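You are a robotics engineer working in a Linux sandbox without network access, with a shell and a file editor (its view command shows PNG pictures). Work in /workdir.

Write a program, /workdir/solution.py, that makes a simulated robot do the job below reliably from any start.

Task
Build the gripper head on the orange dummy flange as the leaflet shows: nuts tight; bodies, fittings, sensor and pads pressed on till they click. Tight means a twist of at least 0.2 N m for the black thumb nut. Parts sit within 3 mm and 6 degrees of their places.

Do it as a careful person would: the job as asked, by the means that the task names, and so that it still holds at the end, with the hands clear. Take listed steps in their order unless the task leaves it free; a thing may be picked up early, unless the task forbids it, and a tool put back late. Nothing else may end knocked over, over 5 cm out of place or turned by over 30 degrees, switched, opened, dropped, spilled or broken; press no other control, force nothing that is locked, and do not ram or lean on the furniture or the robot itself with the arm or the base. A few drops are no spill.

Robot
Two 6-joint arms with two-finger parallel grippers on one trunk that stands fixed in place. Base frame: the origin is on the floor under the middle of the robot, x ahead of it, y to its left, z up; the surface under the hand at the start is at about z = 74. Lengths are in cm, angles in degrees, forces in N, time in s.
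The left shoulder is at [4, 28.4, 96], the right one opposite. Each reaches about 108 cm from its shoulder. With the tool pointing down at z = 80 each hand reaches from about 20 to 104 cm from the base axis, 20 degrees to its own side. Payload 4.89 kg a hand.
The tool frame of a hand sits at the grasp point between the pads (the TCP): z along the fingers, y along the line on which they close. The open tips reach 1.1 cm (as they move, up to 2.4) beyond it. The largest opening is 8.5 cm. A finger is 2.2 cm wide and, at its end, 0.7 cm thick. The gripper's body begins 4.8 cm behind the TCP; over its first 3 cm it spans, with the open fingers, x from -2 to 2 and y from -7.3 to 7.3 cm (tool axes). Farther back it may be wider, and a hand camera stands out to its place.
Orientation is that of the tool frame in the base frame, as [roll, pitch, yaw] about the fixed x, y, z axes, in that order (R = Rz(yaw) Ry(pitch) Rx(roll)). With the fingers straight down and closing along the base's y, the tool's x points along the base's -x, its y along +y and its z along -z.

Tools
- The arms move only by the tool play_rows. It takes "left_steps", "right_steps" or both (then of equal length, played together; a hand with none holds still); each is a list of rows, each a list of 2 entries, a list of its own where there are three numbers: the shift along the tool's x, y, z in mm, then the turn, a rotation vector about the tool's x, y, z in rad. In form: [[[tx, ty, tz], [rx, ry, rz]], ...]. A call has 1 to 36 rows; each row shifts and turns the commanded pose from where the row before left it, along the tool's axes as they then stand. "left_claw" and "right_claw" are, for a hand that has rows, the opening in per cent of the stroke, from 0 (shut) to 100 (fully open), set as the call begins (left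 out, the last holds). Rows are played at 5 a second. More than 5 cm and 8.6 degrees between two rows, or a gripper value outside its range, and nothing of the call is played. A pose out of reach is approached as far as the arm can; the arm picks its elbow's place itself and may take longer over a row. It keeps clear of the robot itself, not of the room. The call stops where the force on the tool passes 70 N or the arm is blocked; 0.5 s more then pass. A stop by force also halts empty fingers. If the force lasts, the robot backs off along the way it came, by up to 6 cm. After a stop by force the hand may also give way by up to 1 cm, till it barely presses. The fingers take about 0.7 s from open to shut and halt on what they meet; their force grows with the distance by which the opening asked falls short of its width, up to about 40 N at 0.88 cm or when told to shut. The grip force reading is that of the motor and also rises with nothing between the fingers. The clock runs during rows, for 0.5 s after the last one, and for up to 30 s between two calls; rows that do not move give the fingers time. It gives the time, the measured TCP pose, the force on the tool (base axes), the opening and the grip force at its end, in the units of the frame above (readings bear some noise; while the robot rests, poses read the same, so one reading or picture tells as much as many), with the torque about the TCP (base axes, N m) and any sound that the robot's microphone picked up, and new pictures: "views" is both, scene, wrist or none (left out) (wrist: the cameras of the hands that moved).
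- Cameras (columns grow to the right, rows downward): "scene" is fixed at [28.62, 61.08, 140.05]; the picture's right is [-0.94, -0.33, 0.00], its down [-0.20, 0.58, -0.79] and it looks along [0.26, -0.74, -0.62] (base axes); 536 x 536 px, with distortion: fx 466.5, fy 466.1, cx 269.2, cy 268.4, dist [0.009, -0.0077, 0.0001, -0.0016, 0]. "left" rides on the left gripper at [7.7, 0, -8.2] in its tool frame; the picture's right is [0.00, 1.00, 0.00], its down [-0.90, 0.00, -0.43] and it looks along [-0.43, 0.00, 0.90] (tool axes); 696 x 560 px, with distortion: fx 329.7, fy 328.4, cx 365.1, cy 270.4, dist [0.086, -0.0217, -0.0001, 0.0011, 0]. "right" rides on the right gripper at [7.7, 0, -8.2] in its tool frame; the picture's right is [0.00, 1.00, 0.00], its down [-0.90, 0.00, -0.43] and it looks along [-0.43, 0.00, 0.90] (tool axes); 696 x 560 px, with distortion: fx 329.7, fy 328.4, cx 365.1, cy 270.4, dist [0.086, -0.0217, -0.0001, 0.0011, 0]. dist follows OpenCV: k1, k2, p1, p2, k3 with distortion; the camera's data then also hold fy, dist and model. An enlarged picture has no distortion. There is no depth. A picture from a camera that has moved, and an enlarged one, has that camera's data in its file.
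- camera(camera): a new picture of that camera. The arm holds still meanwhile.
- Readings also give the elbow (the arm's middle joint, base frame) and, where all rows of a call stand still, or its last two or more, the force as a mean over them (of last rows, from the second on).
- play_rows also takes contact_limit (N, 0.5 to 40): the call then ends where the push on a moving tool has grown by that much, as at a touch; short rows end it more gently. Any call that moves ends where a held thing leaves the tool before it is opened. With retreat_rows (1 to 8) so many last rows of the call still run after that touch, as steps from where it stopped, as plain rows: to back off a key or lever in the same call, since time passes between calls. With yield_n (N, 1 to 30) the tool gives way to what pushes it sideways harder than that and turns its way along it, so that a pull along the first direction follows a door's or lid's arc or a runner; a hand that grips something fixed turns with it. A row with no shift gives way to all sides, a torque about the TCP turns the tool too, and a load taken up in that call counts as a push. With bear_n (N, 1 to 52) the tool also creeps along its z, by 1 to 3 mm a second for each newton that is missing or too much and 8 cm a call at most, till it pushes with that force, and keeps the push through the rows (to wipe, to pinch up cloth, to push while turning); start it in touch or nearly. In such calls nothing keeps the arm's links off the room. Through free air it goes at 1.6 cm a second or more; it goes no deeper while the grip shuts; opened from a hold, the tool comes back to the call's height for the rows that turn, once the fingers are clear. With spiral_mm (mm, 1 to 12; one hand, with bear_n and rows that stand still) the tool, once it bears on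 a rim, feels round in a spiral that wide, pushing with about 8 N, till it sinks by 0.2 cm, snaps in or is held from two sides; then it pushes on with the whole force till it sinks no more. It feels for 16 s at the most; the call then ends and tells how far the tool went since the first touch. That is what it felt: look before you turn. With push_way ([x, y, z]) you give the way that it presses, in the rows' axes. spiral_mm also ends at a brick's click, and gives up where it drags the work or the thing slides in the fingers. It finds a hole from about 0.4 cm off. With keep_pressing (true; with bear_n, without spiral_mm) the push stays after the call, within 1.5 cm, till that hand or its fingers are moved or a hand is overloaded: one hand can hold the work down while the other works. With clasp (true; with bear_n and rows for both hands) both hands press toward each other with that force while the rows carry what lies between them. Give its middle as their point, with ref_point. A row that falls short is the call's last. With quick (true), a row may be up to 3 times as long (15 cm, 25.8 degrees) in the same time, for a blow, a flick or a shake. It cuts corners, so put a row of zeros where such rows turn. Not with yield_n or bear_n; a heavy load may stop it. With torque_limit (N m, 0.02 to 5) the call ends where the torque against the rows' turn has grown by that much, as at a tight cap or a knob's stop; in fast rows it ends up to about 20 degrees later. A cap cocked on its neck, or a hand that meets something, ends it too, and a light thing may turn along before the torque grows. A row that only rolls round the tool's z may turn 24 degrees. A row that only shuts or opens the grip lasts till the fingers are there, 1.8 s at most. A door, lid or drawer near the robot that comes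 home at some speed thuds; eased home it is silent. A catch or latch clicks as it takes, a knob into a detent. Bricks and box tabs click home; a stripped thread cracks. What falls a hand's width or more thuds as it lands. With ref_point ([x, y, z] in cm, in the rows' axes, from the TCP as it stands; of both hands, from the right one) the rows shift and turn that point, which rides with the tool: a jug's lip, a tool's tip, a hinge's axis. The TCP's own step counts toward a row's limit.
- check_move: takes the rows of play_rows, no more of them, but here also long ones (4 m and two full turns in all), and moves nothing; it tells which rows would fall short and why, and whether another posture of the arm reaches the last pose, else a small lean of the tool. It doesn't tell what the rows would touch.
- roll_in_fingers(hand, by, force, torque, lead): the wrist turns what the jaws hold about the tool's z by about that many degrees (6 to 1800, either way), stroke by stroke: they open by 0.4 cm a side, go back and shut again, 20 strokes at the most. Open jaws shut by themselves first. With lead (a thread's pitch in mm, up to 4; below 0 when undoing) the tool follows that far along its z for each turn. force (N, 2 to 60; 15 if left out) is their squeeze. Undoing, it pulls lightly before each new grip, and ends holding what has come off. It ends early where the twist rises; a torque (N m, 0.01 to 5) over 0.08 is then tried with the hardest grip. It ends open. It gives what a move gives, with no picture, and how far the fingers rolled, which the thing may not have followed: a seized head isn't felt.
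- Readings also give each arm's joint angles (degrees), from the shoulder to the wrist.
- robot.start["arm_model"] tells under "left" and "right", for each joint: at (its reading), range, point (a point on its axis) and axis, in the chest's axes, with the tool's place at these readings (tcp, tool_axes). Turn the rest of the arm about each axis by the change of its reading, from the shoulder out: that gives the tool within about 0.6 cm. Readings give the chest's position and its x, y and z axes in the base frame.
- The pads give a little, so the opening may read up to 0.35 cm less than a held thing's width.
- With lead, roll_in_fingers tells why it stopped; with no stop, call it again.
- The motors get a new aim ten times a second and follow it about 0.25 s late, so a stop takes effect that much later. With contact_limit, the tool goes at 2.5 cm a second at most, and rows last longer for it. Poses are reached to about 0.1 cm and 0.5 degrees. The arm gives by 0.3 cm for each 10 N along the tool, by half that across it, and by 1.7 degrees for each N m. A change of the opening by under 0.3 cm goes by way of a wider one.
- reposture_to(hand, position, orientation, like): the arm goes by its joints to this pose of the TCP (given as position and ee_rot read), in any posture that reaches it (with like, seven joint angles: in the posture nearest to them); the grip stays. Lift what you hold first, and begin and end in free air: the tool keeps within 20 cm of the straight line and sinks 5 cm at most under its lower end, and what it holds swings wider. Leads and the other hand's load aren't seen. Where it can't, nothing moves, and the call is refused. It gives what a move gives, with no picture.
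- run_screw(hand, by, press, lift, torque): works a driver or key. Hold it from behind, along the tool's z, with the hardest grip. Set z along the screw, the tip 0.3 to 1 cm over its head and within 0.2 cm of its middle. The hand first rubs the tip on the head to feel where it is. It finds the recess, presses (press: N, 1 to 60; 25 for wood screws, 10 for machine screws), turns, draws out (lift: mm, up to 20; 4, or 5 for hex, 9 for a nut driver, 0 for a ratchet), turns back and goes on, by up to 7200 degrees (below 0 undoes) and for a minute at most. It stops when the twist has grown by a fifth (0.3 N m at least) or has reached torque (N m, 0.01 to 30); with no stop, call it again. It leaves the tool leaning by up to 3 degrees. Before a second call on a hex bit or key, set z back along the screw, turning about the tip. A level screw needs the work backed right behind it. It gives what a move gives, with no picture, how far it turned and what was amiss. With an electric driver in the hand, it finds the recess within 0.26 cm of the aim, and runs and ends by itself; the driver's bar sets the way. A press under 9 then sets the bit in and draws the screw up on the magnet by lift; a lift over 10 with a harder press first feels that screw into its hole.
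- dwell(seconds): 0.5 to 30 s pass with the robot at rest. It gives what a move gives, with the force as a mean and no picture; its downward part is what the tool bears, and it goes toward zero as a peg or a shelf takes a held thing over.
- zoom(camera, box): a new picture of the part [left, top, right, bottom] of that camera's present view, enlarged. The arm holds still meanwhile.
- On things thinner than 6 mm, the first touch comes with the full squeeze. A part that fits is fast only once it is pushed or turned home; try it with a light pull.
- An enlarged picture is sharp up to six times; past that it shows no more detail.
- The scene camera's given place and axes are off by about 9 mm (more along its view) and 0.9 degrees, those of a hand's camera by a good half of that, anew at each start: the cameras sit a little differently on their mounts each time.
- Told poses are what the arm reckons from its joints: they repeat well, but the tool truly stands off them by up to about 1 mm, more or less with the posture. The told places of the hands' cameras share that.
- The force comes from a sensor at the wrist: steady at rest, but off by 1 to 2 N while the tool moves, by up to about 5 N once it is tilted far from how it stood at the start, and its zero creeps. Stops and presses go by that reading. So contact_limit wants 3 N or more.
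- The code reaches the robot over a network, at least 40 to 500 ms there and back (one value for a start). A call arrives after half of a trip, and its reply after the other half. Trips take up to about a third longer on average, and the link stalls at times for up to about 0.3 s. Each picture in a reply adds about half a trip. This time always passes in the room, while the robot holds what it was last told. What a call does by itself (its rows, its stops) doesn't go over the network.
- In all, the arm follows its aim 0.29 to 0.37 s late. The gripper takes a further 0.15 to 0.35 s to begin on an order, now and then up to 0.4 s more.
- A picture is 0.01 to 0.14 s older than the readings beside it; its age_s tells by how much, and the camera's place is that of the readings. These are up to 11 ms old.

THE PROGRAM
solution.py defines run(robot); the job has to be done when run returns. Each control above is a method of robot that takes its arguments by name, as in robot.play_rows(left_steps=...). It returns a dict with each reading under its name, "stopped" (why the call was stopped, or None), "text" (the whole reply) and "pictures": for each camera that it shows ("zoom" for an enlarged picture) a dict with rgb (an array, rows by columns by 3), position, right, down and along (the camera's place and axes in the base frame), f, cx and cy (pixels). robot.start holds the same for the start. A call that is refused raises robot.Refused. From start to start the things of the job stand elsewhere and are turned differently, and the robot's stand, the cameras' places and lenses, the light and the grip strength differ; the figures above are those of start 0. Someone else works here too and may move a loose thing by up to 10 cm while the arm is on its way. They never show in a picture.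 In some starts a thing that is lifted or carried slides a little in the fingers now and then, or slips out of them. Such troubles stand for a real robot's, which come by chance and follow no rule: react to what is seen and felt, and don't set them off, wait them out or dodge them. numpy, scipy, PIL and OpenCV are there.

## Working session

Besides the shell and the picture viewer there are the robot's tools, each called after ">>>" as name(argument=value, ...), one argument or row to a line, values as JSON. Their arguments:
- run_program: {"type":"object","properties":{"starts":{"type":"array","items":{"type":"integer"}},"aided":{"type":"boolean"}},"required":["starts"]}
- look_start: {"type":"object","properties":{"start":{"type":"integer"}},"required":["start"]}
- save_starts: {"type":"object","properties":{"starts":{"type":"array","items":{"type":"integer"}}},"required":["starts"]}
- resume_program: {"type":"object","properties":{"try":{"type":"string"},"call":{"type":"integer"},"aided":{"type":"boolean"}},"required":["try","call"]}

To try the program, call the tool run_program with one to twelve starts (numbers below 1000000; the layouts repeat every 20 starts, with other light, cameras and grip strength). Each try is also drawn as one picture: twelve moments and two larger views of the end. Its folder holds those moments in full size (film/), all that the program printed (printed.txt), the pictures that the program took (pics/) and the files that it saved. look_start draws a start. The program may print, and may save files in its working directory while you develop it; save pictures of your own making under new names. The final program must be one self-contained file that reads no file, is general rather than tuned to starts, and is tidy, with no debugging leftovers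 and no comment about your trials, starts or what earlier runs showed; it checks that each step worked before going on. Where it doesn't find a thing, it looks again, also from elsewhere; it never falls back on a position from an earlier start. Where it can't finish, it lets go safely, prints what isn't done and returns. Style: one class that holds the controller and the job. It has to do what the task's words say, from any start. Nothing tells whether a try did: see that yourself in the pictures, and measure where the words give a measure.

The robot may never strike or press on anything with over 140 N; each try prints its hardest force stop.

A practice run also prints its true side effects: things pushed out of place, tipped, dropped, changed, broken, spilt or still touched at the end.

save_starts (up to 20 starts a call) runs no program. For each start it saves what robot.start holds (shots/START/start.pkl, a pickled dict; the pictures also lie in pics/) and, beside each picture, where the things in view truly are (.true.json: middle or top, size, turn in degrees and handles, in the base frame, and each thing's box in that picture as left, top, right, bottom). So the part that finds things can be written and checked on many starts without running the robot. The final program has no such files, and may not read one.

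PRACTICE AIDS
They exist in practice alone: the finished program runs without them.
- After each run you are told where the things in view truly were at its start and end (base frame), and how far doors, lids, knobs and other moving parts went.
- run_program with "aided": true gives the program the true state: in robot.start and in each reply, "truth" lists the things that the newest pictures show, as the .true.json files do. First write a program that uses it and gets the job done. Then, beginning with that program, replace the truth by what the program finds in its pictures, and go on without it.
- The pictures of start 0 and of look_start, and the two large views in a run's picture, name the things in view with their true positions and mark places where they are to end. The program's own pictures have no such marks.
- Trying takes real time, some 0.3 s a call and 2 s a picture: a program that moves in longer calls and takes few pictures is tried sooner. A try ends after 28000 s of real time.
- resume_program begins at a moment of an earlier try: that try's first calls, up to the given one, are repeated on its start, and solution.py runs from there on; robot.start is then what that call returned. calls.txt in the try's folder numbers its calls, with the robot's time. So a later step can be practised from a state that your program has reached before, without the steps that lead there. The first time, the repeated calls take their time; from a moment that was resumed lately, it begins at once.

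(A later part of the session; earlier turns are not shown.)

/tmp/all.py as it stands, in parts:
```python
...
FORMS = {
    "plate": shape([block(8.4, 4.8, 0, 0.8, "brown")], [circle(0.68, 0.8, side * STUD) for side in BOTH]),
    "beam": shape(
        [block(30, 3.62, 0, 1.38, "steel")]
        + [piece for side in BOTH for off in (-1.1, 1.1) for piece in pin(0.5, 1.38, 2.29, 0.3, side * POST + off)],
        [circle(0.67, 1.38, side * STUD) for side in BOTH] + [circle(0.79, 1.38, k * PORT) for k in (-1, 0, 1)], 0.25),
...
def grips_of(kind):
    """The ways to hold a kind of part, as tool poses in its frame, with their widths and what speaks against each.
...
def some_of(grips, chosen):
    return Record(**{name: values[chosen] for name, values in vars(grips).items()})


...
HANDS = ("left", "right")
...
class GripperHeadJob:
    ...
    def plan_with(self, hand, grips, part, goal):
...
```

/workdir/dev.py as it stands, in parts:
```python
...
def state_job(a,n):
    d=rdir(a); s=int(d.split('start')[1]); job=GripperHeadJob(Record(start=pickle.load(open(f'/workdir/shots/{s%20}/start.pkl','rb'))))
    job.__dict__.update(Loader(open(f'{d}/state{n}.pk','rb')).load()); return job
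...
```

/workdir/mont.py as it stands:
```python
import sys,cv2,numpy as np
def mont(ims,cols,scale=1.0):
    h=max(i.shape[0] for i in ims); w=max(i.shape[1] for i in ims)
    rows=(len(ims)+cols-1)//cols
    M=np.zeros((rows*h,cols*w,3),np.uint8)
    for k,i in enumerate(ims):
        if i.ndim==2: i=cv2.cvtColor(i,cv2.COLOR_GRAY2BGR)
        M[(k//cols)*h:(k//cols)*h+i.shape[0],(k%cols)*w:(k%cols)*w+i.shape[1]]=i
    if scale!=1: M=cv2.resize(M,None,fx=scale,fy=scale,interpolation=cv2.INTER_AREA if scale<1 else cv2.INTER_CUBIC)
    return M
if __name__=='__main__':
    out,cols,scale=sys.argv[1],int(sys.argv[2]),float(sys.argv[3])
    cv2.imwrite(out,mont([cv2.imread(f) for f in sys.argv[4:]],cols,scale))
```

```bash
cd /workdir; cat src/30_vision.py
```

```text
# ------------------------------------------------------------------------------------------- pictures

def told_camera(picture):
    left, _, right = np.linalg.svd(np.c_[picture["right"], picture["down"], picture["along"]])
    pose = shift(*picture["position"])
    pose[:3, :3] = left @ right
    return pose


def view_of(picture, correction, screens=()):
    """A picture as a pinhole view.  The screens are the things in front of it that ride with the camera."""
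    focal = np.array([picture["f"], picture.get("fy", picture["f"])], float)
    centre = np.array([picture["cx"], picture["cy"]], float)
    rgb = np.ascontiguousarray(picture["rgb"])
    valid = np.full(rgb.shape[:2], 255, np.uint8)
    if picture.get("dist") is not None:
        lens = np.array([[focal[0], 0, centre[0]], [0, focal[1], centre[1]], [0, 0, 1]])
        rgb, valid = (cv2.undistort(image, lens, np.asarray(picture["dist"], float)) for image in (rgb, valid))
    valid = cv2.erode(valid, np.ones((9, 9), np.uint8), borderValue=0) == 255
    smooth = cv2.GaussianBlur(rgb.astype(np.float32), (0, 0), 0.9)
    told = told_camera(picture)
    field = edge_field(smooth) * valid[..., None]
    return Record(rgb=smooth, field=field, sharp=np.linalg.norm(cv2.GaussianBlur(field, (0, 0), 1), axis=2) > 0.4,
                  valid=valid, focal=focal, centre=centre, told=told, pose=told @ correction, screens=list(screens))


def project(view, points, camera=None):
    local = apply(inverse(view.pose if camera is None else camera), points)
    return local[..., :2] / np.maximum(local[..., 2:], 0.5) * view.focal + view.centre


def on_level(view, pixels, z):
    """Where the rays through the pixels meet the height z."""
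    flat = (np.atleast_2d(pixels) - view.centre) / view.focal
    rays = np.c_[flat, np.ones(len(flat))] @ view.pose[:3, :3].T
    eye = view.pose[:3, 3]
    return eye + rays * ((z - eye[2]) / np.minimum(rays[:, 2:], -0.05))


def in_picture(view, pixels):
    rows, columns = view.valid.shape
    spots = np.rint(np.clip(pixels, 0, [columns - 1, rows - 1])).astype(int)
    return view.valid[spots[..., 1], spots[..., 0]]


def sample(image, pixels):
    return cv2.remap(image, pixels.astype(np.float32), None, cv2.INTER_LINEAR, borderMode=cv2.BORDER_REPLICATE)


def pixels_per_cm(view, point):
    return view.focal[0] / max(apply(inverse(view.pose), point)[2], 1.0)


def unhidden(view, points, others):
    """Which points are neither behind one of the other things nor behind the fingers."""
    eye, clear = view.pose[:3, 3], np.ones(len(points), bool)
    rays = unit(points - eye)
    for other in itertools.chain(others, view.screens):
        offset = apply(other.pose, other.form.middle) - eye
        near = clear & (offset @ offset - (rays @ offset) ** 2 < other.form.radius ** 2)
        if near.any():
            back = inverse(other.pose)
            clear[near] = ~hidden_by(other.form, apply(back, points[near]), apply(back, eye))
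    return clear


def outline(view, form, pose, others=()):
    """The edge samples of a shape that the view shows: indices, pixels and unit normals in the picture."""
    index = np.flatnonzero(in_picture(view, project(view, apply(pose, form.points))))
    if len(index):
        eye = apply(inverse(pose), view.pose[:3, 3])
        sight = unit(eye - form.points[index])
        one, other, along = (np.einsum("ij,ij->i", sight, way[index]) for way in (form.one, form.other, form.along))
        index = index[np.where(form.crease[index], np.maximum(one, other) > 0.12, one * other < 0) & (abs(along) < 0.97)]
        index = index[~hidden_by(form, form.points[index], eye)]
        index = index[unhidden(view, apply(pose, form.points[index]), others)]
    pixels = project(view, apply(pose, form.points[index]))
    tangents = (project(view, apply(pose, form.points[index] + 0.01 * form.along[index])) - pixels) * 100
    return Record(index=index, pixels=pixels, normals=unit(tangents[:, ::-1] * [1, -1]),
                  lengths=np.linalg.norm(tangents, axis=1) * form.length[index])


def nearest_edges(view, line, reach):
    """For each sample of an outline: the way along its normal to the best edge in reach, and how clear it is."""
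    span = int(np.ceil(reach)) + 2
    steps = np.arange(-span, span + 1)
    spots = line.pixels[:, None] + steps[:, None] * line.normals[:, None]
    side = (line.normals[:, ::-1] * [1, -1])[:, None]
    before, middle, after = (sample(view.rgb, spots + k * side) for k in (-1.5, 0, 1.5))
    profile = (before + middle + after) / 3
    across = np.linalg.norm(profile[:, 2:] - profile[:, :-2], axis=2) / 2
    lengthwise = np.linalg.norm(after - before, axis=2)[:, 1:-1] / 3
    clearness = np.maximum(across - 1.3 * lengthwise, 0)
    clearness = clearness ** 2 / (clearness ** 2 + 9)
    inner = across[:, 1:-1]
    peaks = (inner >= across[:, :-2]) & (inner > across[:, 2:])
    merit = peaks * clearness[:, 1:-1] * inner ** 0.3 * np.exp(-(steps[2:-2] / reach) ** 2)
    rows, best = np.arange(len(merit)), merit.argmax(axis=1)
    low, top, high = (across[rows, best + k] for k in range(3))
    fine = np.clip(0.5 * (high - low) / np.maximum(2 * top - low - high, 1e-6), -0.5, 0.5)
    return steps[2:-2][best] + fine, clearness[rows, best + 1] * peaks[rows, best]


def edge_field(rgb):
    """Two numbers a pixel: a vector that is about 1 long on a sharp edge and turns twice as fast as the edge."""
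    gx, gy = (cv2.Sobel(rgb, -1, *order, ksize=1, scale=0.5) for order in ((1, 0), (0, 1)))
    field = cv2.GaussianBlur(np.dstack([(gx * gx - gy * gy).sum(axis=2), (2 * gx * gy).sum(axis=2)]), (0, 0), 0.8)
    slope = np.sqrt(np.linalg.norm(field, axis=2))
    ridge = cv2.morphologyEx(slope, cv2.MORPH_TOPHAT, np.ones((7, 7), np.uint8))
    return field * ((ridge / (slope + 0.01)) ** 2 / (cv2.dilate(ridge, np.ones((3, 3), np.uint8)) ** 2 + 7))[..., None]


def doubled(normals):
    x, y = normals.T
    return np.c_[x * x - y * y, 2 * x * y]


def best_shift(field, line, reach):
    """The shift, within reach, that lays most of an outline on edges, and the length that then lies on them."""
    reach = np.broadcast_to(np.ceil(reach).astype(int), 2)
    spots = np.rint(line.pixels).astype(int)
    low, size = spots.min(axis=0), np.ptp(spots, axis=0) + 1
    stamp = np.zeros((size[1], size[0], 2), np.float32)
    np.add.at(stamp, tuple((spots - low).T[::-1]), doubled(line.normals) * line.lengths[:, None])
    window = cv2.warpAffine(field, np.c_[np.eye(2), reach - low], tuple((size + 2 * reach).tolist()))
    _, length, _, corner = cv2.minMaxLoc(cv2.matchTemplate(window, stamp, cv2.TM_CCORR))
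    return corner - reach, length


def edge_equations(view, form, pose, reach, others):
    """How a shape's edges miss those in a view, and how that changes as each edge point moves in the room.

    With a long reach the outline is matched as a whole, with a short one sample by sample."""
    line = outline(view, form, pose, others)
    if len(line.index) < 8:
        return None
    points = apply(pose, form.points[line.index])
    scale = pixels_per_cm(view, points.mean(axis=0))
    if reach > 0.65:
        misses, trust = line.normals @ best_shift(view.field, line, reach * scale)[0], 0.3
    else:
        pixels = float(np.clip(reach * scale, 2.5, 45))
        misses, clearness = nearest_edges(view, line, pixels)
        trust = clearness / (1 + (3 * misses / pixels) ** 2)
    local = apply(inverse(view.pose), points)
    slope = line.normals * view.focal / local[:, 2:]
    slope = np.c_[slope, -np.einsum("ij,ij->i", slope, local[:, :2]) / local[:, 2]] @ view.pose[:3, :3].T
    noise = 0.7 + 0.015 * scale
    weights = trust / noise ** 2 * np.minimum(line.lengths / scale / 0.5, 1)
    return Record(points=points, slope=slope, misses=misses, weights=weights)


def leverage(equations, frame):
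    """How the misses change with a twist of the edge points about a frame."""
    slope = equations.slope @ frame[:3, :3]
    return np.c_[slope, np.cross(apply(inverse(frame), equations.points), slope)]


def stiffness(spread):
    return 1 / np.r_[spread[:3], np.radians(spread[3:])] ** 2


def fit(views, form, pose, spread, reaches, others=(), frame=None):
    """Moves a shape onto its edges in the views.  The spread says how far it may be off, in the frame's axes."""
    if frame is None:
        frame = shift(*apply(pose, form.middle))
    local, offset = inverse(frame) @ pose, np.zeros(6)
    for reach in reaches:
        matrix, pull = np.diag(stiffness(spread)), -stiffness(spread) * offset
        for view in views:
            equations = edge_equations(view, form, pose, reach, others)
            if equations:
                lever = leverage(equations, frame)
                matrix += lever.T @ (lever * equations.weights[:, None])
                pull += lever.T @ (equations.weights * equations.misses)
        offset += np.linalg.solve(matrix, pull)
        pose = frame @ twist(offset) @ local
    return pose


def calibrate(views, bench, correction):
    """Finds both the bench and how a camera truly sits on its hand, from views of the flange."""
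    prior = np.r_[stiffness([3, 3, 0.15, 0.3, 0.3, 5]), stiffness([0.6, 0.6, 0.6, 0.8, 0.8, 0.8])]
    start, offset = moved_to(bench, [*bench[:2, 3], MAT_LEVEL]), np.r_[np.zeros(6), untwist(correction)]
    for reach in (4, 2, 0.6, 0.6, 0.5, 0.4, 0.3, 0.3, 0.2, 0.15, 0.1, 0.1, 0.1):
        matrix, pull = np.diag(prior), -prior * offset
        for view in views:
            view.pose = view.told @ correction
            equations = edge_equations(view, FLANGE, bench, reach, ())
            if equations:
                lever = np.c_[leverage(equations, bench), -leverage(equations, view.pose)]
                matrix += lever.T @ (lever * equations.weights[:, None])
                pull += lever.T @ (equations.weights * equations.misses)
        offset += np.linalg.solve(matrix, pull)
        bench, correction = start @ twist(offset[:6]), twist(offset[6:])
    for view in views:
        view.pose = view.told @ correction
    return bench, correction


def tint(rgb, colour):
    """How well pixels agree with a colour name, from 0 to 1, whatever the light."""
    red, green, blue = np.moveaxis(np.log(rgb + 12), -1, 0)
    signs = {"orange": np.minimum((red - green - 0.14) / 0.1, (red - blue - 0.32) / 0.15),
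             "blue": (blue - red - 0.5) / 0.2,
             "yellow": np.minimum((green - blue - 0.25) / 0.15, (green - red + 0.25) / 0.1)}
    signs["brown"] = signs["orange"]
    return np.clip(signs[colour] if colour in signs else 1 - np.max(list(signs.values()), axis=0), 0, 1)


def silhouette(view, things, margin):
    """The pixels that the things cover, widened by so many pixels."""
    mask = np.zeros(view.valid.shape, np.uint8)
    for thing in things:
        for piece in thing.form.pieces:
            corners = apply(inverse(view.pose) @ thing.pose, np.vstack([piece.foot, piece.top]))
            ahead, behind = corners[corners[:, 2] > 1][:, None], corners[corners[:, 2] <= 1]
            cuts = ahead + (behind - ahead) * (ahead[..., 2:] - 1) / (ahead - behind)[..., 2:]
            if len(ahead):
                pixels = project(view, np.vstack([ahead[:, 0], cuts.reshape(-1, 3)]), np.eye(4))
                cv2.fillConvexPoly(mask, cv2.convexHull(np.rint(pixels).astype(np.int32)), 1)
    return cv2.dilate(mask, cv2.getStructuringElement(cv2.MORPH_ELLIPSE, (2 * int(margin) + 1,) * 2)) > 0


def alongside(points, directions, line, across, beyond):
    """Which points of edges, with their doubled directions, run beside which samples of an outline."""
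    offsets = points[:, None] - line.pixels
    x, y = line.normals.T
    return ((np.abs(offsets[..., 0] * x + offsets[..., 1] * y) < across)
            & (np.abs(offsets[..., 0] * y - offsets[..., 1] * x) < line.lengths / 2 + beyond)
            & (directions @ doubled(line.normals).T > 0.6))


def explained_edges(view, thing, line, slack, others):
    """How many pixels of sharp edge the view shows on a thing, and how many of them its outline explains."""
    points = np.argwhere(silhouette(view, [thing], slack + 1) & view.sharp)[:, ::-1]
    stride = 1 + len(points) // 400
    points = points[::stride]
    points = points[unhidden(view, on_level(view, points, apply(thing.pose, thing.form.middle)[2]), others)]
    close = alongside(points, unit(view.field[points[:, 1], points[:, 0]]), line, slack + 1, 2.0)
    return stride * len(points) / 2.5, stride * close.any(axis=1).sum() / 2.5


def skin_tints(view, form, pose, others):
    """For each colour of a shape, how well the pixels on it agree with that colour."""
    eye = apply(inverse(pose), view.pose[:3, 3])
    index = np.flatnonzero(np.einsum("ij,ij->i", unit(eye - form.skin), form.skin_normals) > 0.25)
    points = apply(pose, form.skin[index])
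    pixels = project(view, points)
    seen = ~hidden_by(form, form.skin[index], eye) & in_picture(view, pixels) & unhidden(view, points, others)
    for colour in set(form.skin_colours[index[seen]]):
        chosen = seen & (form.skin_colours[index] == colour)
        yield colour, tint(sample(view.rgb, pixels[None, chosen])[0], colour)


def agreement(views, form, pose, others=(), play=0.0):
    """How well the views bear out a shape, which may be off by the play in each of them.

    Gives the share of its edges that is seen, the share of the edges seen on it that it explains, the share of
    its colours, the length of edge that is in view, and a merit that weighs all the evidence."""
    sums, tints = np.zeros(4), {}
    for view in views:
        here = fit([view], form, pose, [play, play, 1e-3, 0.01, 0.01, 0.3], (2 * play, play), others) if play else pose
        line = outline(view, form, here, others)
        if len(line.index) < 8:
            continue
        scale = pixels_per_cm(view, apply(here, form.points[line.index]).mean(axis=0))
        slack = 1.0 + 0.025 * scale
        misses, clearness = nearest_edges(view, line, 1.5 * slack)
        merged = alongside(line.pixels, doubled(line.normals), line, 3.0, 0.0) | np.eye(len(misses), dtype=bool)
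        lengths = line.lengths / merged.sum(axis=1)
        found = lengths @ (merged * np.sqrt(clearness) * np.exp(-(misses / slack) ** 4)).max(axis=1)
        thing = Record(form=form, pose=here)
        sums += np.array([found, lengths.sum(), *explained_edges(view, thing, line, slack, others)]) / scale
        for colour, values in skin_tints(view, form, here, others):
            tints.setdefault(colour, []).extend(values)
    found, expected, seen, explained = sums
    telling = set(form.skin_colours) - {"steel", "black"} or tints
    return Record(edges=found / max(expected, 2.0), explained=explained / max(seen, 2.0), length=expected,
                  colours=min((np.mean(tints.get(colour, 0.0)) for colour in telling), default=0.0),
                  merit=explained - 0.5 * (expected - found) - (seen - explained))


def ground_grid(frame, limits, cell, z):
    xs, ys = np.arange(limits[0], limits[1], cell), np.arange(limits[2], limits[3], cell)
    return apply(frame, np.stack(np.meshgrid(xs, ys, [z], indexing="ij"), axis=-1)[:, :, 0])


def best_rectangle(evidence, cell, length, width, yaws):
    """The cell and yaw at which a rectangle holds the most evidence and its rim the least, with that merit."""
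    half = int(np.hypot(length, width) / 2 / cell) + 4
    x, y = np.mgrid[-half:half + 1, -half:half + 1] * cell
    best = (-np.inf, None, None)
    for yaw in yaws:
        cos, sin = np.cos(np.radians(yaw)), np.sin(np.radians(yaw))
        beyond = np.maximum(np.abs(x * cos + y * sin) - length / 2, np.abs(y * cos - x * sin) - width / 2)
        inside = np.clip(0.5 - beyond / cell, 0, 1)
        rim = np.clip(3 - beyond / cell, 0, 1) - inside
        merits = cv2.filter2D(evidence.astype(np.float32), -1, inside / inside.sum() - 0.7 * rim / rim.sum(),
                              borderType=cv2.BORDER_CONSTANT)
        if merits.max() > best[0]:
            best = (float(merits.max()), np.unravel_index(merits.argmax(), merits.shape), yaw)
    return best


def find_flange(views):
    """The rough bench frame, from the view that shows the flange's orange base best; None if none shows it."""
    grid = ground_grid(np.eye(4), (15, 120, -70, 70), 0.5, MAT_LEVEL + 0.9)
    found = []
    for view in views:
        pixels = project(view, grid)
        orange = tint(sample(view.rgb, pixels), "orange") * in_picture(view, pixels)
        merit, cell, yaw = best_rectangle(orange, 0.5, 8, 31, range(-45, 46, 3))
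        if merit > 0.25:
            guess = shift(*grid[cell][:2], MAT_LEVEL) @ turn("z", yaw)
            for slide in (0, -1.5, 1.5, -3, 3):
                pose = fit([view], FLANGE, guess @ shift(y=slide), [3, 3, 0.5, 0.5, 0.5, 5], (1.5, 1, 1, 0.6, 0.4, 0.3))
                match = agreement([view], FLANGE, pose)
                found.append((match.length * match.edges ** 2, match.edges, pose))
    _, edges, pose = max(found, key=lambda entry: entry[0], default=(0, 0, None))
    return shift(*pose[:2, 3], MAT_LEVEL) @ turn("z", heading(pose)) if edges > 0.5 else None


def edge_length(views, form, pose, others):
    """How much of a shape's outline lies on sharp edges, summed over the views."""
    total = 0.0
    for view in views:
        line = outline(view, form, pose, others)
        if len(line.index):
            near = sample(view.field, line.pixels + np.arange(-2, 3)[:, None, None] * line.normals)
            total += (near * doubled(line.normals)).sum(axis=2).max(axis=0) @ form.length[line.index]
    return total


def find_leaflet(views, bench):
    """The pose of the leaflet, which stands somewhere behind the flange."""
    pose, others = bench, [Record(form=FLANGE, pose=bench)]
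    for offsets in ([shift(x=x) for x in (-0.5, 0, 0.6)], [shift(y=y) for y in np.arange(-8, 8, 0.6)],
                    [shift(x=x) @ turn("z", yaw) for x in (-0.5, 0, 0.5) for yaw in (-1.5, 0, 1.5)]):
        poses = [fit(views, LEAFLET, pose @ offset, [1, 1, 0.02, 0.1, 0.1, 2], (0.5, 0.3, 0.2), others)
                 for offset in offsets]
        pose = max(poses, key=lambda tried: edge_length(views, LEAFLET, tried, others))
    return pose
```

```bash
cd /workdir; cat src/40_finder.py src/42_held.py; cat > t_b.py <<'E'
from dev import *
import resource
for k in FORMS: g=grips_of(k); print(k,len(g.costs),(g.costs<11).sum(),(g.costs<22).sum())
for a,n in (('015_54',246),('015_57',236)):
    job=state_job(a,n); seat=job.seats[8]; job.mounted=job.seats[:8]; job.loose=[p for p in job.loose if p.kind!='fitting']; part=[p for p in job.loose if p.kind=='sensor'][0]
    g=job.grips['sensor']
    for lim in (11,22):
      for h in HANDS:
        t=time.time(); pl=job.plan_with(h,some_of(g,g.costs<lim),part,seat); print(a,h,lim,pl and pl.cost,time.time()-t,resource.getrusage(0).ru_maxrss/1e6)
E
OMP_NUM_THREADS=1 python t_b.py
```

```text
# ---------------------------------------------------------------------------------- finding the parts

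def resting(form, rotation, place):
    """The pose of a turned shape that rests on the level of a place, with its middle over it."""
    middle = apply(rotation, form.middle)
    return shift(*(place - [middle[0], middle[1], apply(rotation, form.corners)[:, 2].min()])) @ rotation


def middle_of(part):
    return apply(part.pose, part.form.middle)


def is_among(thing, things):
    return any(thing is other for other in things)


def points_of(part):
    """Points all over a part, as balls of no size."""
    return np.c_[apply(part.pose, part.form.cloud), np.zeros(len(part.form.cloud))]


def ground_level(bench, point):
    x, y, _ = apply(inverse(bench), point)
    return MAT_LEVEL - (0 if MAT[0] < x < MAT[1] and MAT[2] < y < MAT[3] else MAT_THICKNESS)


def settled(part):
    """A part's pose, put straight if it is as near to one of its ways to rest as can be measured."""
    up = part.pose[2, :3]
    rest = max((rotation[2, :3] * [a, a, 1] for rotation, _ in RESTS[part.kind] for a in BOTH), key=lambda way: way @ up)
    off = np.cross(rest, up)
    if np.linalg.norm(off) * part.form.radius ** 1.5 > 0.2:
        return part.pose
    return part.pose @ twist([*part.form.middle, *off]) @ shift(*-part.form.middle)


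def grounded(part, bench):
    """A part's pose, put at the table's level if it is near that."""
    pose = settled(part)
    lift = max(ground_level(bench, point) - point[2] for point in apply(pose, part.form.cloud))
    return shift(z=lift) @ pose if abs(lift) < 0.45 else pose


def set_aside(view, thing, width):
    """Takes the edges along a thing's outline off the view's sharp edges, so that no part is made of them."""
    line = outline(view, thing.form, thing.pose)
    covered = np.zeros(view.sharp.shape, np.uint8)
    for pixel, half in zip(line.pixels, line.normals[:, ::-1] * [0.5, -0.5] * line.lengths[:, None]):
        cv2.line(covered, *np.rint([pixel - half, pixel + half]).astype(int).tolist(), 1, int(width * ground_scale(view)))
    view.sharp = view.sharp & (covered == 0)


def ground_scale(view):
    return view.focal[0] / (view.pose[2, 3] - MAT_LEVEL)


def strange_spots(view, table, things):
    """Clusters of edges over the table that lie on none of the things."""
    scale = ground_scale(view)
    free = view.valid & silhouette(view, [table], 1.5 * scale) & ~silhouette(view, things + view.screens, 0.3 * scale)
    strong = (view.sharp & free).astype(np.uint8)
    _, labels, stats, _ = cv2.connectedComponentsWithStats(strong)
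    strong &= (stats[:, 2:4].max(axis=1) > 0.45 * scale)[labels]
    joined = cv2.dilate(strong, cv2.getStructuringElement(cv2.MORPH_ELLIPSE, (int(0.7 * scale),) * 2))
    count, labels = cv2.connectedComponents(joined)
    rim = ~view.valid | silhouette(view, view.screens, 0.3 * scale)
    spots = []
    for label in range(1, count):
        cluster = labels == label
        pixels = np.argwhere(cluster & (strong > 0))[:, ::-1]
        length = len(pixels) / 2.5 / scale
        if length > 2:
            spots.append(Record(view=view, pixels=pixels, length=length, whole=not (cluster & rim).any(), free=free))
    return spots


def plan_of(spot, place, half, scale):
    """The surroundings of a spot as its camera would see them if it looked straight down."""
    view, size = spot.view, int(2 * half * scale)
    plan = Record(pose=moved_to(turn("x", 180), view.pose[:3, 3]), centre=np.zeros(2), screens=[],
                  focal=np.full(2, scale * (view.pose[2, 3] - place[2])), valid=np.ones((size, size), bool))
    plan.centre = size / 2 - project(plan, place)
    grid = np.stack(np.meshgrid(np.arange(size), np.arange(size)), axis=-1).reshape(-1, 2)
    pixels = project(view, on_level(plan, grid, place[2])).reshape(size, size, 2)
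    plan.field = edge_field(sample(view.rgb, pixels)) * sample(spot.free.astype(np.float32), pixels)[..., None]
    return plan


def guesses(spot, level, kind, rests):
    """The poses in which a kind of part, resting on a level, fits a spot best, each with its merit."""
    form = FORMS[kind]
    scale, found = float(np.clip(45 / form.radius, 7, 14)), []
    points = on_level(spot.view, spot.pixels, level + 1)
    centre, extent = (points.min(axis=0) + points.max(axis=0)) / 2, np.ptp(points, axis=0)[:2]
    colours = set(form.skin_colours) - {"steel", "black"}
    near = (spot.pixels[:, None] + np.array([[4, 0], [-4, 0], [0, 4], [0, -4]]))[:8000]
    if np.linalg.norm(extent) < 0.6 * form.radius or any(tint(sample(spot.view.rgb, near), c).sum() < 15 for c in colours):
        return []
    plan = plan_of(spot, centre, extent.max() / 2 + 1.4 * form.radius + 2, scale)
    for rotation, period in rests:
        height = apply(resting(form, rotation, np.zeros(3)), form.middle)[2]
        place = on_level(plan, project(plan, centre), level + height)[0] - height * UP
        swing = np.linalg.norm(apply(rotation, form.corners - form.middle)[:, :2], axis=1).max() * scale
        tried = []
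        for yaw in period * fractions(np.radians(period) * swing, 3):
            pose = resting(form, turn("z", yaw) @ rotation, place)
            line = outline(plan, form, pose)
            pixels, length = best_shift(plan.field, line, (extent / 2 + 0.3 * form.radius) * scale)
            way = on_level(plan, project(plan, centre) + pixels, level + height)[0] - place
            tried.append(((length - 0.25 * line.lengths.sum()) / scale, shift(*way[:2]) @ pose))
        merits = np.array([merit for merit, _ in tried])
        peaks = np.flatnonzero((merits >= np.roll(merits, 1)) & (merits >= np.roll(merits, -1)))
        found += [tried[k] for k in peaks[np.argsort(-merits[peaks])[:max(period // (90 if kind == "pad" else 180), 1)]]]
    return found


def measure(views, kind, pose, others, reach=0.3, propped=False):
    """A part fitted to the views from a rough pose, with how well they bear it out.

    A propped part may lie higher than that pose and aslant."""
    form = FORMS[kind]
    if propped:
        pose = fit(views, form, pose, [1, 1, 0.6, 15, 15, 15], (1, 0.6, 0.5, 0.4, 0.3, 0.3, 0.2), others)
    tilt = 8 / form.radius ** 1.5
    pose = fit(views, form, pose, [1, 1, 0.1, tilt, tilt, 10], (reach, 0.3, 0.2, 0.15, 0.15), others)
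    match = agreement(views, form, pose, others, 0.1 * (len(views) > 1))
    coloured = bool(set(form.skin_colours) - {"steel", "black"})
    sure = min(match.edges, match.colours) > 0.5 and match.edges + match.explained > 1.42 - 0.3 * coloured and match.merit > 2
    return Record(kind=kind, form=form, pose=pose, match=match, sure=sure)


def is_possible(part, table, things):
    """Whether a part is over the table and cuts into nothing."""
    below = apply(inverse(table.pose), [middle_of(part)]) * [1, 1, 0] - UP
    return outside(table.form, below)[0] < 0.1 and clearance(points_of(part), things) > -0.35


def levels_under(spot, table, supports):
    """The heights of the table and of the flat tops on which what a spot shows may lie."""
    levels = {ground_level(table.pose, on_level(spot.view, spot.pixels.mean(axis=0), MAT_LEVEL + 1)[0])}
    for thing in supports:
        for piece in thing.form.pieces:
            top = apply(thing.pose, piece.top[0])[2]
            below = on_level(spot.view, spot.pixels[::5], top + 0.7) - 0.75 * UP
            if np.ptp(piece.top[:, 1]) > 2 and (outside(thing.form, apply(inverse(thing.pose), below)) < 0).any():
                levels.add(round(top, 1))
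    return levels


def identify(spot, views, kinds, table, things, supports):
    """The part that explains a spot best, or None.  Lying poses are tried when no upright one is convincing."""
    parts, levels = [], levels_under(spot, table, supports)
    for chosen in (slice(0, 1), slice(1, None)):
        for level in levels:
            found = [(merit, kind, pose) for kind in kinds
                     for merit, pose in guesses(spot, level, kind, RESTS[kind][chosen]) if merit > 0]
            for _, kind, pose in sorted(found, key=lambda entry: -entry[0])[:7]:
                part = measure([spot.view], kind, pose, things)
                if part.match.merit > -1 and part.match.colours > 0.4:
                    fitted = [measure(views, kind, part.pose, things, propped=propped) for propped in {False, bool(supports)}]
                    parts += [part for part in fitted if part.sure and is_possible(part, table, things)]
                    DEBUG(None, fitted)
        best = max(parts, key=lambda part: part.match.merit, default=None)
        if best and best.match.explained > 0.88 and not supports:
            break
    return best


def find_parts(views, bench, things, wanted, supports=()):
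    """Those of the wanted kinds of part that the views show besides the things that are known.

    They are sought on the table and on the supports, which are some of the things."""
    wanted = list(wanted)
    parts, tried, table = [], set(), Record(form=TABLE_TOP, pose=bench)
    covers = [thing for thing in things if not is_among(thing, supports)]
    for view, thing in itertools.product(views, [table, *supports]):
        set_aside(view, thing, 0.5 if thing is table else 0.35)
    spots = [strange_spots(view, table, covers) for view in views]
    while True:
        fresh = [spot for some in spots for spot in some if (id(spot.view), spot.pixels.tobytes()) not in tried]
        if not fresh or not wanted:
            return parts
        spot = max(fresh, key=lambda spot: spot.length * (1 if spot.whole else 0.15))
        tried.add((id(spot.view), spot.pixels.tobytes()))
        part = identify(spot, views, sorted(set(wanted)), table, things + parts, supports)
        DEBUG(spot, part)
        if part:
            parts.append(part)
            wanted.remove(part.kind)
            spots = [strange_spots(view, table, covers + parts) if silhouette(view, [part], 0).any() else some
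                     for view, some in zip(views, spots)]


def snugness(view, form, pose):
    """The length of a shape's outline that lies right on edges, less a toll for all of it."""
    line = outline(view, form, pose)
    if len(line.index) < 8:
        return 0.0
    misses, clearness = nearest_edges(view, line, 4)
    return line.lengths @ (np.sqrt(clearness) * np.exp(-(misses / 2.5) ** 2) - 0.3)


def fit_held(view, kind, pose, spread, reach):
    """A part fitted between the finger pads, which leave it free to slide along them and to turn about y."""
    form = FORMS[kind]
    fitted = fit([view], form, pose, spread, (reach, reach / 2, 0.1, 0.06), frame=view.tool @ shift(z=1.5))
    if kind in HEXAGONAL:
        spin = max((turn("z", yaw) for yaw in range(-30, 30, 5)), key=lambda tried: snugness(view, form, fitted @ tried))
        fitted = fit([view], form, pose @ spin, spread, (reach, reach / 2, 0.1, 0.06), frame=view.tool @ shift(z=1.5))
    match = agreement([view], form, fitted)
    return Record(kind=kind, form=form, pose=fitted, match=match, score=match.edges + match.explained, slid=False)


def find_held(view, kind, grip):
    """A part in the fingers: near to how it was gripped, unless the view shows clearly that it has slid."""
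    expected, pivot = view.tool @ grip, view.tool @ shift(z=1.5)
    found = [fit_held(view, kind, expected, [0.12, 0.05, 0.06, 0.4, 0.4, 0.6], 0.3)]
    if found[0].score > 1.8:
        return found[0]
    for down, aside, tilt in itertools.product((0, -0.45, 0.45, 0.9, 1.35, 1.8), (0, -0.45, 0.45), (0, -10, 10)):
        start = shift(z=-down) @ pivot @ shift(aside) @ turn("y", tilt) @ inverse(pivot) @ expected
        part = fit_held(view, kind, start, [0.2, 0.05, 0.25, 0.4, 4, 0.6], 0.4)
        slide = middle_of(part) - apply(expected, part.form.middle)
        tilted = lean(inverse(expected) @ part.pose)
        part.score -= 0.15 + 0.3 * min(np.hypot(*slide[:2]), 0.6) + 0.08 * abs(slide[2]) + 0.01 * min(tilted, 10)
        part.slid = True
        found.append(part)
    return max(found, key=lambda part: part.score)
plate 120 72 120
beam 137 55 110
nut 480 96 192
body 2400 336 1056
fitting 940 132 318
sensor 2407 91 407
jaw 1684 71 385
pad 1154 132 438
015_54 left 11 48.813893912855534 0.3473334312438965 0.1424
015_54 right 11 26.674456994747125 0.7928626537322998 0.195824
015_54 left 22 48.813893912855534 1.1006855964660645 0.202012
015_54 right 22 26.674456994747125 3.6035826206207275 0.60584
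015_57 left 11 None 0.0053331851959228516 0.60584
015_57 right 11 35.25389450257523 0.8424367904663086 0.60584
015_57 left 22 None 0.01967644691467285 0.60584
015_57 right 22 35.25389450257523 3.006084680557251 0.60584
```

```bash
cd /workdir; awk '/^== 42/,/^== 53/' runs/015_start54/log.txt | cut -c1-170; awk '/^== 206/,/^== 232/' runs/015_start54/log.txt | cut -c1-170 | head -24; echo; grep -B6 '^!!' runs/015_start43/log.txt | cut -c1-190; grep -E '^==' runs/015_start43/log.txt
```

```text
== 42 plate left cost 20 w 4.8 slopes 0,0 from [31.6 18.2 74.6]
43 96s l  step=8 claw=77.65 [31.7 18.2 84.2] F[-0.3 -0.4 0.3] g6.64  
    * take plate v22 d [-0.11 -0.03 0.16] r [-0.1 -0.1 0.0] e 0.88 x 0.98 c 0.99 L 34
45 98s l  step=1 [31.8 18.1 83.8] F[0.2 -0.4 0.3] g6.64  
46 102s l  cont=5 step=16 [31.8 18.1 76.7] F[-0.1 -0.1 1.2] g6.64 STOP row 16: the force 
!! the fingers met something
47 105s l  step=9 [31.7 18.1 85.2] F[-0.1 -0.2 -0.1] g6.64  
48 107s l  step=7 claw=100.0 [34.7 9.4 93.8] F[-1.0 0.6 -0.3] g8.53  
50 110s l  step=8 claw=100.0 [24.0 17.0 94.4] F[-1.0 -1.1 1.3] g8.53  
52 113s l  step=8 claw=100.0 [34.6 24.8 94.8] F[0.3 -0.7 0.6] g8.53  
    * found plate v25 at [26.5 22.2 74.6] lean 0 e 0.96 x 0.99 c 0.96 L 113
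== 53 plate right cost 33 w 4.8 slopes 0,0 from [26.5 22.2 74.6]
== 206 body left cost 15 w 5.38 slopes 0,0 from [45.0 23.7 75.7]
207 521s r  step=7 [36.1 -32.1 108.0] F[1.0 0.4 -0.6] g4.75  
208 525s l  step=13 claw=84.47 [44.9 23.1 84.4] F[-0.1 -0.4 0.0] g7.24  
    * take body v46 d [0.01 -0.04 0.00] r [-0.2 -0.5 0.0] e 0.82 x 0.92 c 1.00 L 49
210 526s l  step=1 [44.9 23.2 84.3] F[-0.2 -0.2 -0.2] g7.24  
211 530s l  cont=5 step=16 [44.9 23.2 77.7] F[0.8 0.0 1.4] g7.24 STOP row 16: the force 
!! the fingers met something
212 533s l  step=8 [44.9 23.2 85.2] F[0.4 -0.3 -0.2] g7.24  
213 537s l  step=16 claw=100.0 [47.9 14.8 93.9] F[-0.8 0.2 -0.7] g8.53  
215 540s l  step=10 claw=100.0 [37.3 22.5 94.6] F[-0.6 -1.0 0.6] g8.53  
217 543s l  step=8 claw=100.0 [43.6 27.7 95.5] F[-0.3 -1.1 0.2] g8.53  
    * found body v49 at [45.0 23.6 75.7] lean 0 e 0.90 x 0.95 c 1.00 L 131
== 218 body left cost 26 w 5.38 slopes 0,0 from [45.0 23.6 75.7]
219 553s l  step=12 claw=84.47 [44.9 23.2 85.7] F[0.1 -0.7 0.1] g7.24  
    * take body v50 d [0.00 -0.02 0.01] r [-0.3 -0.6 -0.1] e 0.78 x 0.92 c 1.00 L 49
221 554s l  step=1 [44.9 23.1 85.6] F[0.1 -0.4 0.1] g7.24  
222 558s l  cont=5 step=15 [44.9 23.2 78.1] F[0.4 -0.6 -0.1] g7.24  
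223 560s l  step=1 claw=0.0 [44.9 23.2 78.1] F[0.4 -0.6 0.2] g5.40  
224 563s l  step=8 [44.9 23.1 85.6] F[-0.3 0.0 -1.8] g5.40  
225 569s l  step=26 [47.1 0.8 89.4] F[-0.3 -0.4 -1.7] g5.40  
    * held body v51 d [-0.01 -0.01 0.03] r [-0.0 0.1 0.3] e 0.91 x 0.91 c 1.00 L 49
    * host beam v51 d [-0.01 0.07 -0.02] r [-0.0 0.0 0.0] e 0.93 x 0.75 c 1.00 L 23
227 572s l  cont=6 step=6 [47.1 0.8 86.3] F[0.0 -0.1 -1.3] g5.40  
    * held body v52 d [-0.01 -0.01 0.03] r [-0.0 0.1 0.3] e 0.90 x 0.90 c 1.00 L 49

61 150s l  cont=5 step=15 [85.1 12.1 76.4] F[-0.7 -0.7 0.0] g7.05  
62 152s l  step=1 claw=0.0 [85.1 12.1 76.7] F[-1.1 -0.3 5.5] g5.05  
63 155s l  step=8 [85.0 12.2 83.9] F[-0.1 -1.0 -0.5] g4.83  
64 159s l  step=16 [67.1 -11.7 88.7] F[0.5 -0.4 0.0] g4.83  
    * slid plate v27 d [-0.03 0.04 1.15] r [0.5 -17.0 -2.4] e 0.39 x 0.55 c 0.99 L 31
    * host flange v27 d [-0.01 -0.01 -0.01] r [-0.0 -0.1 0.0] e 0.80 x 0.80 c 0.99 L 51
!! the part lies badly in the fingers
--
94 221s r  step=1 [55.5 -11.6 84.2] F[0.0 0.2 0.3] g5.48  
95 225s r  cont=5 step=15 [55.4 -11.6 76.6] F[0.5 -0.2 0.6] g5.48  
96 228s r  step=1 claw=0.0 [55.4 -11.6 76.6] F[-0.3 -0.1 2.0] g3.59  
97 230s r  step=8 [55.4 -11.6 84.2] F[-0.3 0.7 -4.1] g3.59  
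98 232s r  step=8 [67.1 -12.0 88.7] F[-0.1 0.3 0.3] g0.00 STOP row 8: the held thing left the tool 
99 233s r  step=2 claw=0.0 [67.1 -12.0 88.7] F[-0.3 0.1 0.1] g0.00  
!! the part slipped out of the fingers
--
115 288s r  step=1 [66.5 -33.7 85.7] F[1.0 0.4 0.4] g4.16  
116 292s r  cont=5 step=15 [66.5 -33.8 78.2] F[0.7 0.4 0.5] g4.16  
117 294s r  step=1 claw=0.0 [66.5 -33.8 78.2] F[1.0 0.1 0.7] g2.27  
118 296s r  step=8 [66.5 -33.8 85.7] F[0.5 -0.3 -0.3] g2.27  
119 299s r  step=16 [52.0 -9.7 81.0] F[1.7 -0.4 -0.2] g0.00 STOP row 14: the held thing left the tool 
120 300s r  step=2 claw=0.0 [52.1 -9.9 81.1] F[0.9 0.1 0.1] g0.00  
!! the part slipped out of the fingers
--
149 411s r  step=1 [50.6 -6.1 84.5] F[0.3 0.5 -0.6] g3.27  
150 415s r  cont=5 step=16 [50.5 -6.0 77.0] F[0.1 0.1 0.8] g3.27  
151 417s r  step=1 claw=0.0 [50.5 -6.0 77.0] F[0.0 0.0 0.6] g1.49  
152 419s r  step=8 [50.5 -6.0 84.5] F[0.3 0.2 -0.2] g1.49  
153 421s r  step=9 [50.1 -6.0 80.2] F[0.5 0.2 -0.3] g0.00 STOP row 8: the held thing left the tool 
154 422s r  step=2 claw=0.0 [50.1 -6.0 80.2] F[0.9 0.1 -1.0] g0.00  
!! the part slipped out of the fingers
== 42 plate None
== 57 plate left cost 87 w 4.8 slopes 15,15 from [85.3 12.0 74.5]
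== 77 plate right cost 15 w 4.8 slopes 0,0 from [45.8 -8.0 74.6]
== 91 beam right cost 7 w 3.62 slopes 0,0 from [55.4 -11.6 75.3]
== 112 beam right cost 28 w 2.3 slopes 0,0 from [66.5 -33.7 75.3] DETOUR
== 127 beam right cost 54 w 1.5 slopes 45,45 from [51.8 -17.2 75.4] DETOUR
== 146 beam right cost 42 w 1.5 slopes 0,0 from [50.4 -6.0 75.3] DETOUR
== 161 beam right cost 6 w 2.3 slopes 0,0 from [50.4 -6.0 75.3] DETOUR
== 180 beam right cost 0 w 2.56 slopes 0,0 from [63.4 10.6 74.9] DETOUR
== 199 beam right cost 6 w 1.5 slopes 0,0 from [50.0 -6.0 75.3] DETOUR
== 218 beam right cost 5 w 2.3 slopes 0,0 from [49.9 -6.0 75.3] DETOUR
== 237 beam right cost 6 w 1.5 slopes 0,0 from [50.0 -5.9 75.3] DETOUR
== 256 beam right cost 5 w 2.3 slopes 0,0 from [50.0 -6.0 75.3] DETOUR
== 275 beam None
== 288 beam None
== 301 beam None
```

```bash
cd /workdir; awk '/^== 91/,/^== 199/' runs/015_start43/log.txt | grep -E 'found|forgot|==|!!|heard' | cut -c1-170; tail -30 runs/015_start43/log.txt | cut -c1-150
```

```text
== 91 beam right cost 7 w 3.62 slopes 0,0 from [55.4 -11.6 75.3]
!! the part slipped out of the fingers
    * found beam v41 at [59.9 -11.7 75.4] lean 0 e 0.96 x 0.82 c 1.00 L 258
== 112 beam right cost 28 w 2.3 slopes 0,0 from [66.5 -33.7 75.3] DETOUR
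!! the part slipped out of the fingers
    * found pad v45 at [51.8 -17.2 75.4] lean 90 e 0.89 x 0.99 c 1.00 L 43
== 127 beam right cost 54 w 1.5 slopes 45,45 from [51.8 -17.2 75.4] DETOUR
    * found pad v51 at [50.4 -6.0 75.3] lean 0 e 0.91 x 0.97 c 1.00 L 38
== 146 beam right cost 42 w 1.5 slopes 0,0 from [50.4 -6.0 75.3] DETOUR
!! the part slipped out of the fingers
    * found pad v55 at [50.4 -6.0 75.3] lean 0 e 0.91 x 0.98 c 1.00 L 37
== 161 beam right cost 6 w 2.3 slopes 0,0 from [50.4 -6.0 75.3] DETOUR
    * found pad v61 at [50.0 -6.0 75.3] lean 0 e 0.90 x 0.98 c 1.00 L 39
== 180 beam right cost 0 w 2.56 slopes 0,0 from [63.4 10.6 74.9] DETOUR
    * found nut v67 at [60.0 12.0 74.9] lean 0 e 0.87 x 0.98 c 1.00 L 36
== 199 beam right cost 6 w 1.5 slopes 0,0 from [50.0 -6.0 75.3] DETOUR
283 840s r  step=17 claw=100.0 [63.6 -31.4 94.4] F[1.1 0.6 -0.1] g8.48  
285 843s r  step=8 claw=100.0 [52.9 -23.7 94.6] F[2.0 0.7 -1.1] g8.48  
287 845s r  step=8 claw=100.0 [63.7 -16.1 94.0] F[-0.1 0.9 -1.2] g8.48  
    * found beam v95 at [59.9 -11.7 75.3] lean 0 e 0.96 x 0.81 c 1.00 L 214
== 288 beam None
289 880s r  step=17 claw=35.29 [63.4 -29.3 84.4] F[0.7 1.0 -0.4] g2.97  
    * take beam v96 d [0.01 0.02 0.04] r [-0.0 0.0 0.0] e 0.98 x 1.00 c 1.00 L 32
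291 882s r  step=1 claw=0.0 [63.4 -29.3 84.3] F[1.0 1.0 -0.2] g0.00  
292 886s r  cont=5 step=16 [63.5 -29.3 76.8] F[0.7 0.5 -0.1] g0.00  
293 887s r  cont=8 step=15 [63.1 -28.6 76.7] F[1.2 -1.2 -0.5] g0.00 STOP row 5: the force 
294 888s r  step=2 [63.4 -29.1 76.7] F[0.6 1.0 -0.8] g0.00  
295 891s r  step=8 [63.4 -29.1 84.2] F[0.5 0.4 -0.3] g0.00  
296 895s r  step=17 claw=100.0 [63.6 -31.4 94.4] F[1.2 0.8 0.3] g8.53  
298 898s r  step=8 claw=100.0 [53.0 -23.7 94.5] F[2.1 0.6 -0.6] g8.53  
300 900s r  step=8 claw=100.0 [63.6 -16.1 94.1] F[-0.8 0.6 -0.7] g8.53  
    * found beam v99 at [59.9 -11.7 75.3] lean 0 e 0.96 x 0.81 c 1.00 L 214
== 301 beam None
302 935s r  step=17 claw=35.29 [63.5 -29.2 84.3] F[0.0 0.9 -0.1] g3.05  
    * take beam v100 d [0.03 0.03 0.03] r [-0.0 0.0 0.0] e 0.98 x 1.00 c 1.00 L 32
304 937s r  step=1 claw=0.0 [63.5 -29.2 84.3] F[0.2 1.0 0.0] g0.00  
305 940s r  cont=5 step=15 [63.5 -29.3 76.8] F[0.3 0.7 -0.1] g0.00  
306 942s r  cont=8 step=15 [62.9 -28.6 76.8] F[0.8 -0.5 -0.4] g0.00 STOP row 5: the force 
307 943s r  step=2 [63.3 -29.0 76.8] F[0.6 1.1 0.1] g0.00  
308 946s r  step=8 [63.3 -29.0 84.3] F[0.5 0.7 -0.7] g0.00  
309 950s r  step=17 claw=100.0 [63.6 -31.4 94.4] F[1.2 1.0 -0.4] g8.53  
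311 953s r  step=8 claw=100.0 [53.0 -23.7 94.5] F[1.6 0.8 -0.3] g8.53  
313 955s r  step=8 claw=100.0 [63.6 -16.0 94.1] F[-0.8 0.6 -1.1] g8.53  
    * found beam v103 at [59.9 -11.7 75.3] lean 0 e 0.96 x 0.82 c 1.00 L 214
315 963s r  step=11 claw=100.0 [36.1 -31.9 108.1] F[1.4 0.7 -0.3] g8.53  
316 964s l  step=2 claw=100.0 [36.0 31.9 108.0] F[-0.2 -0.5 0.3] g8.53  
```

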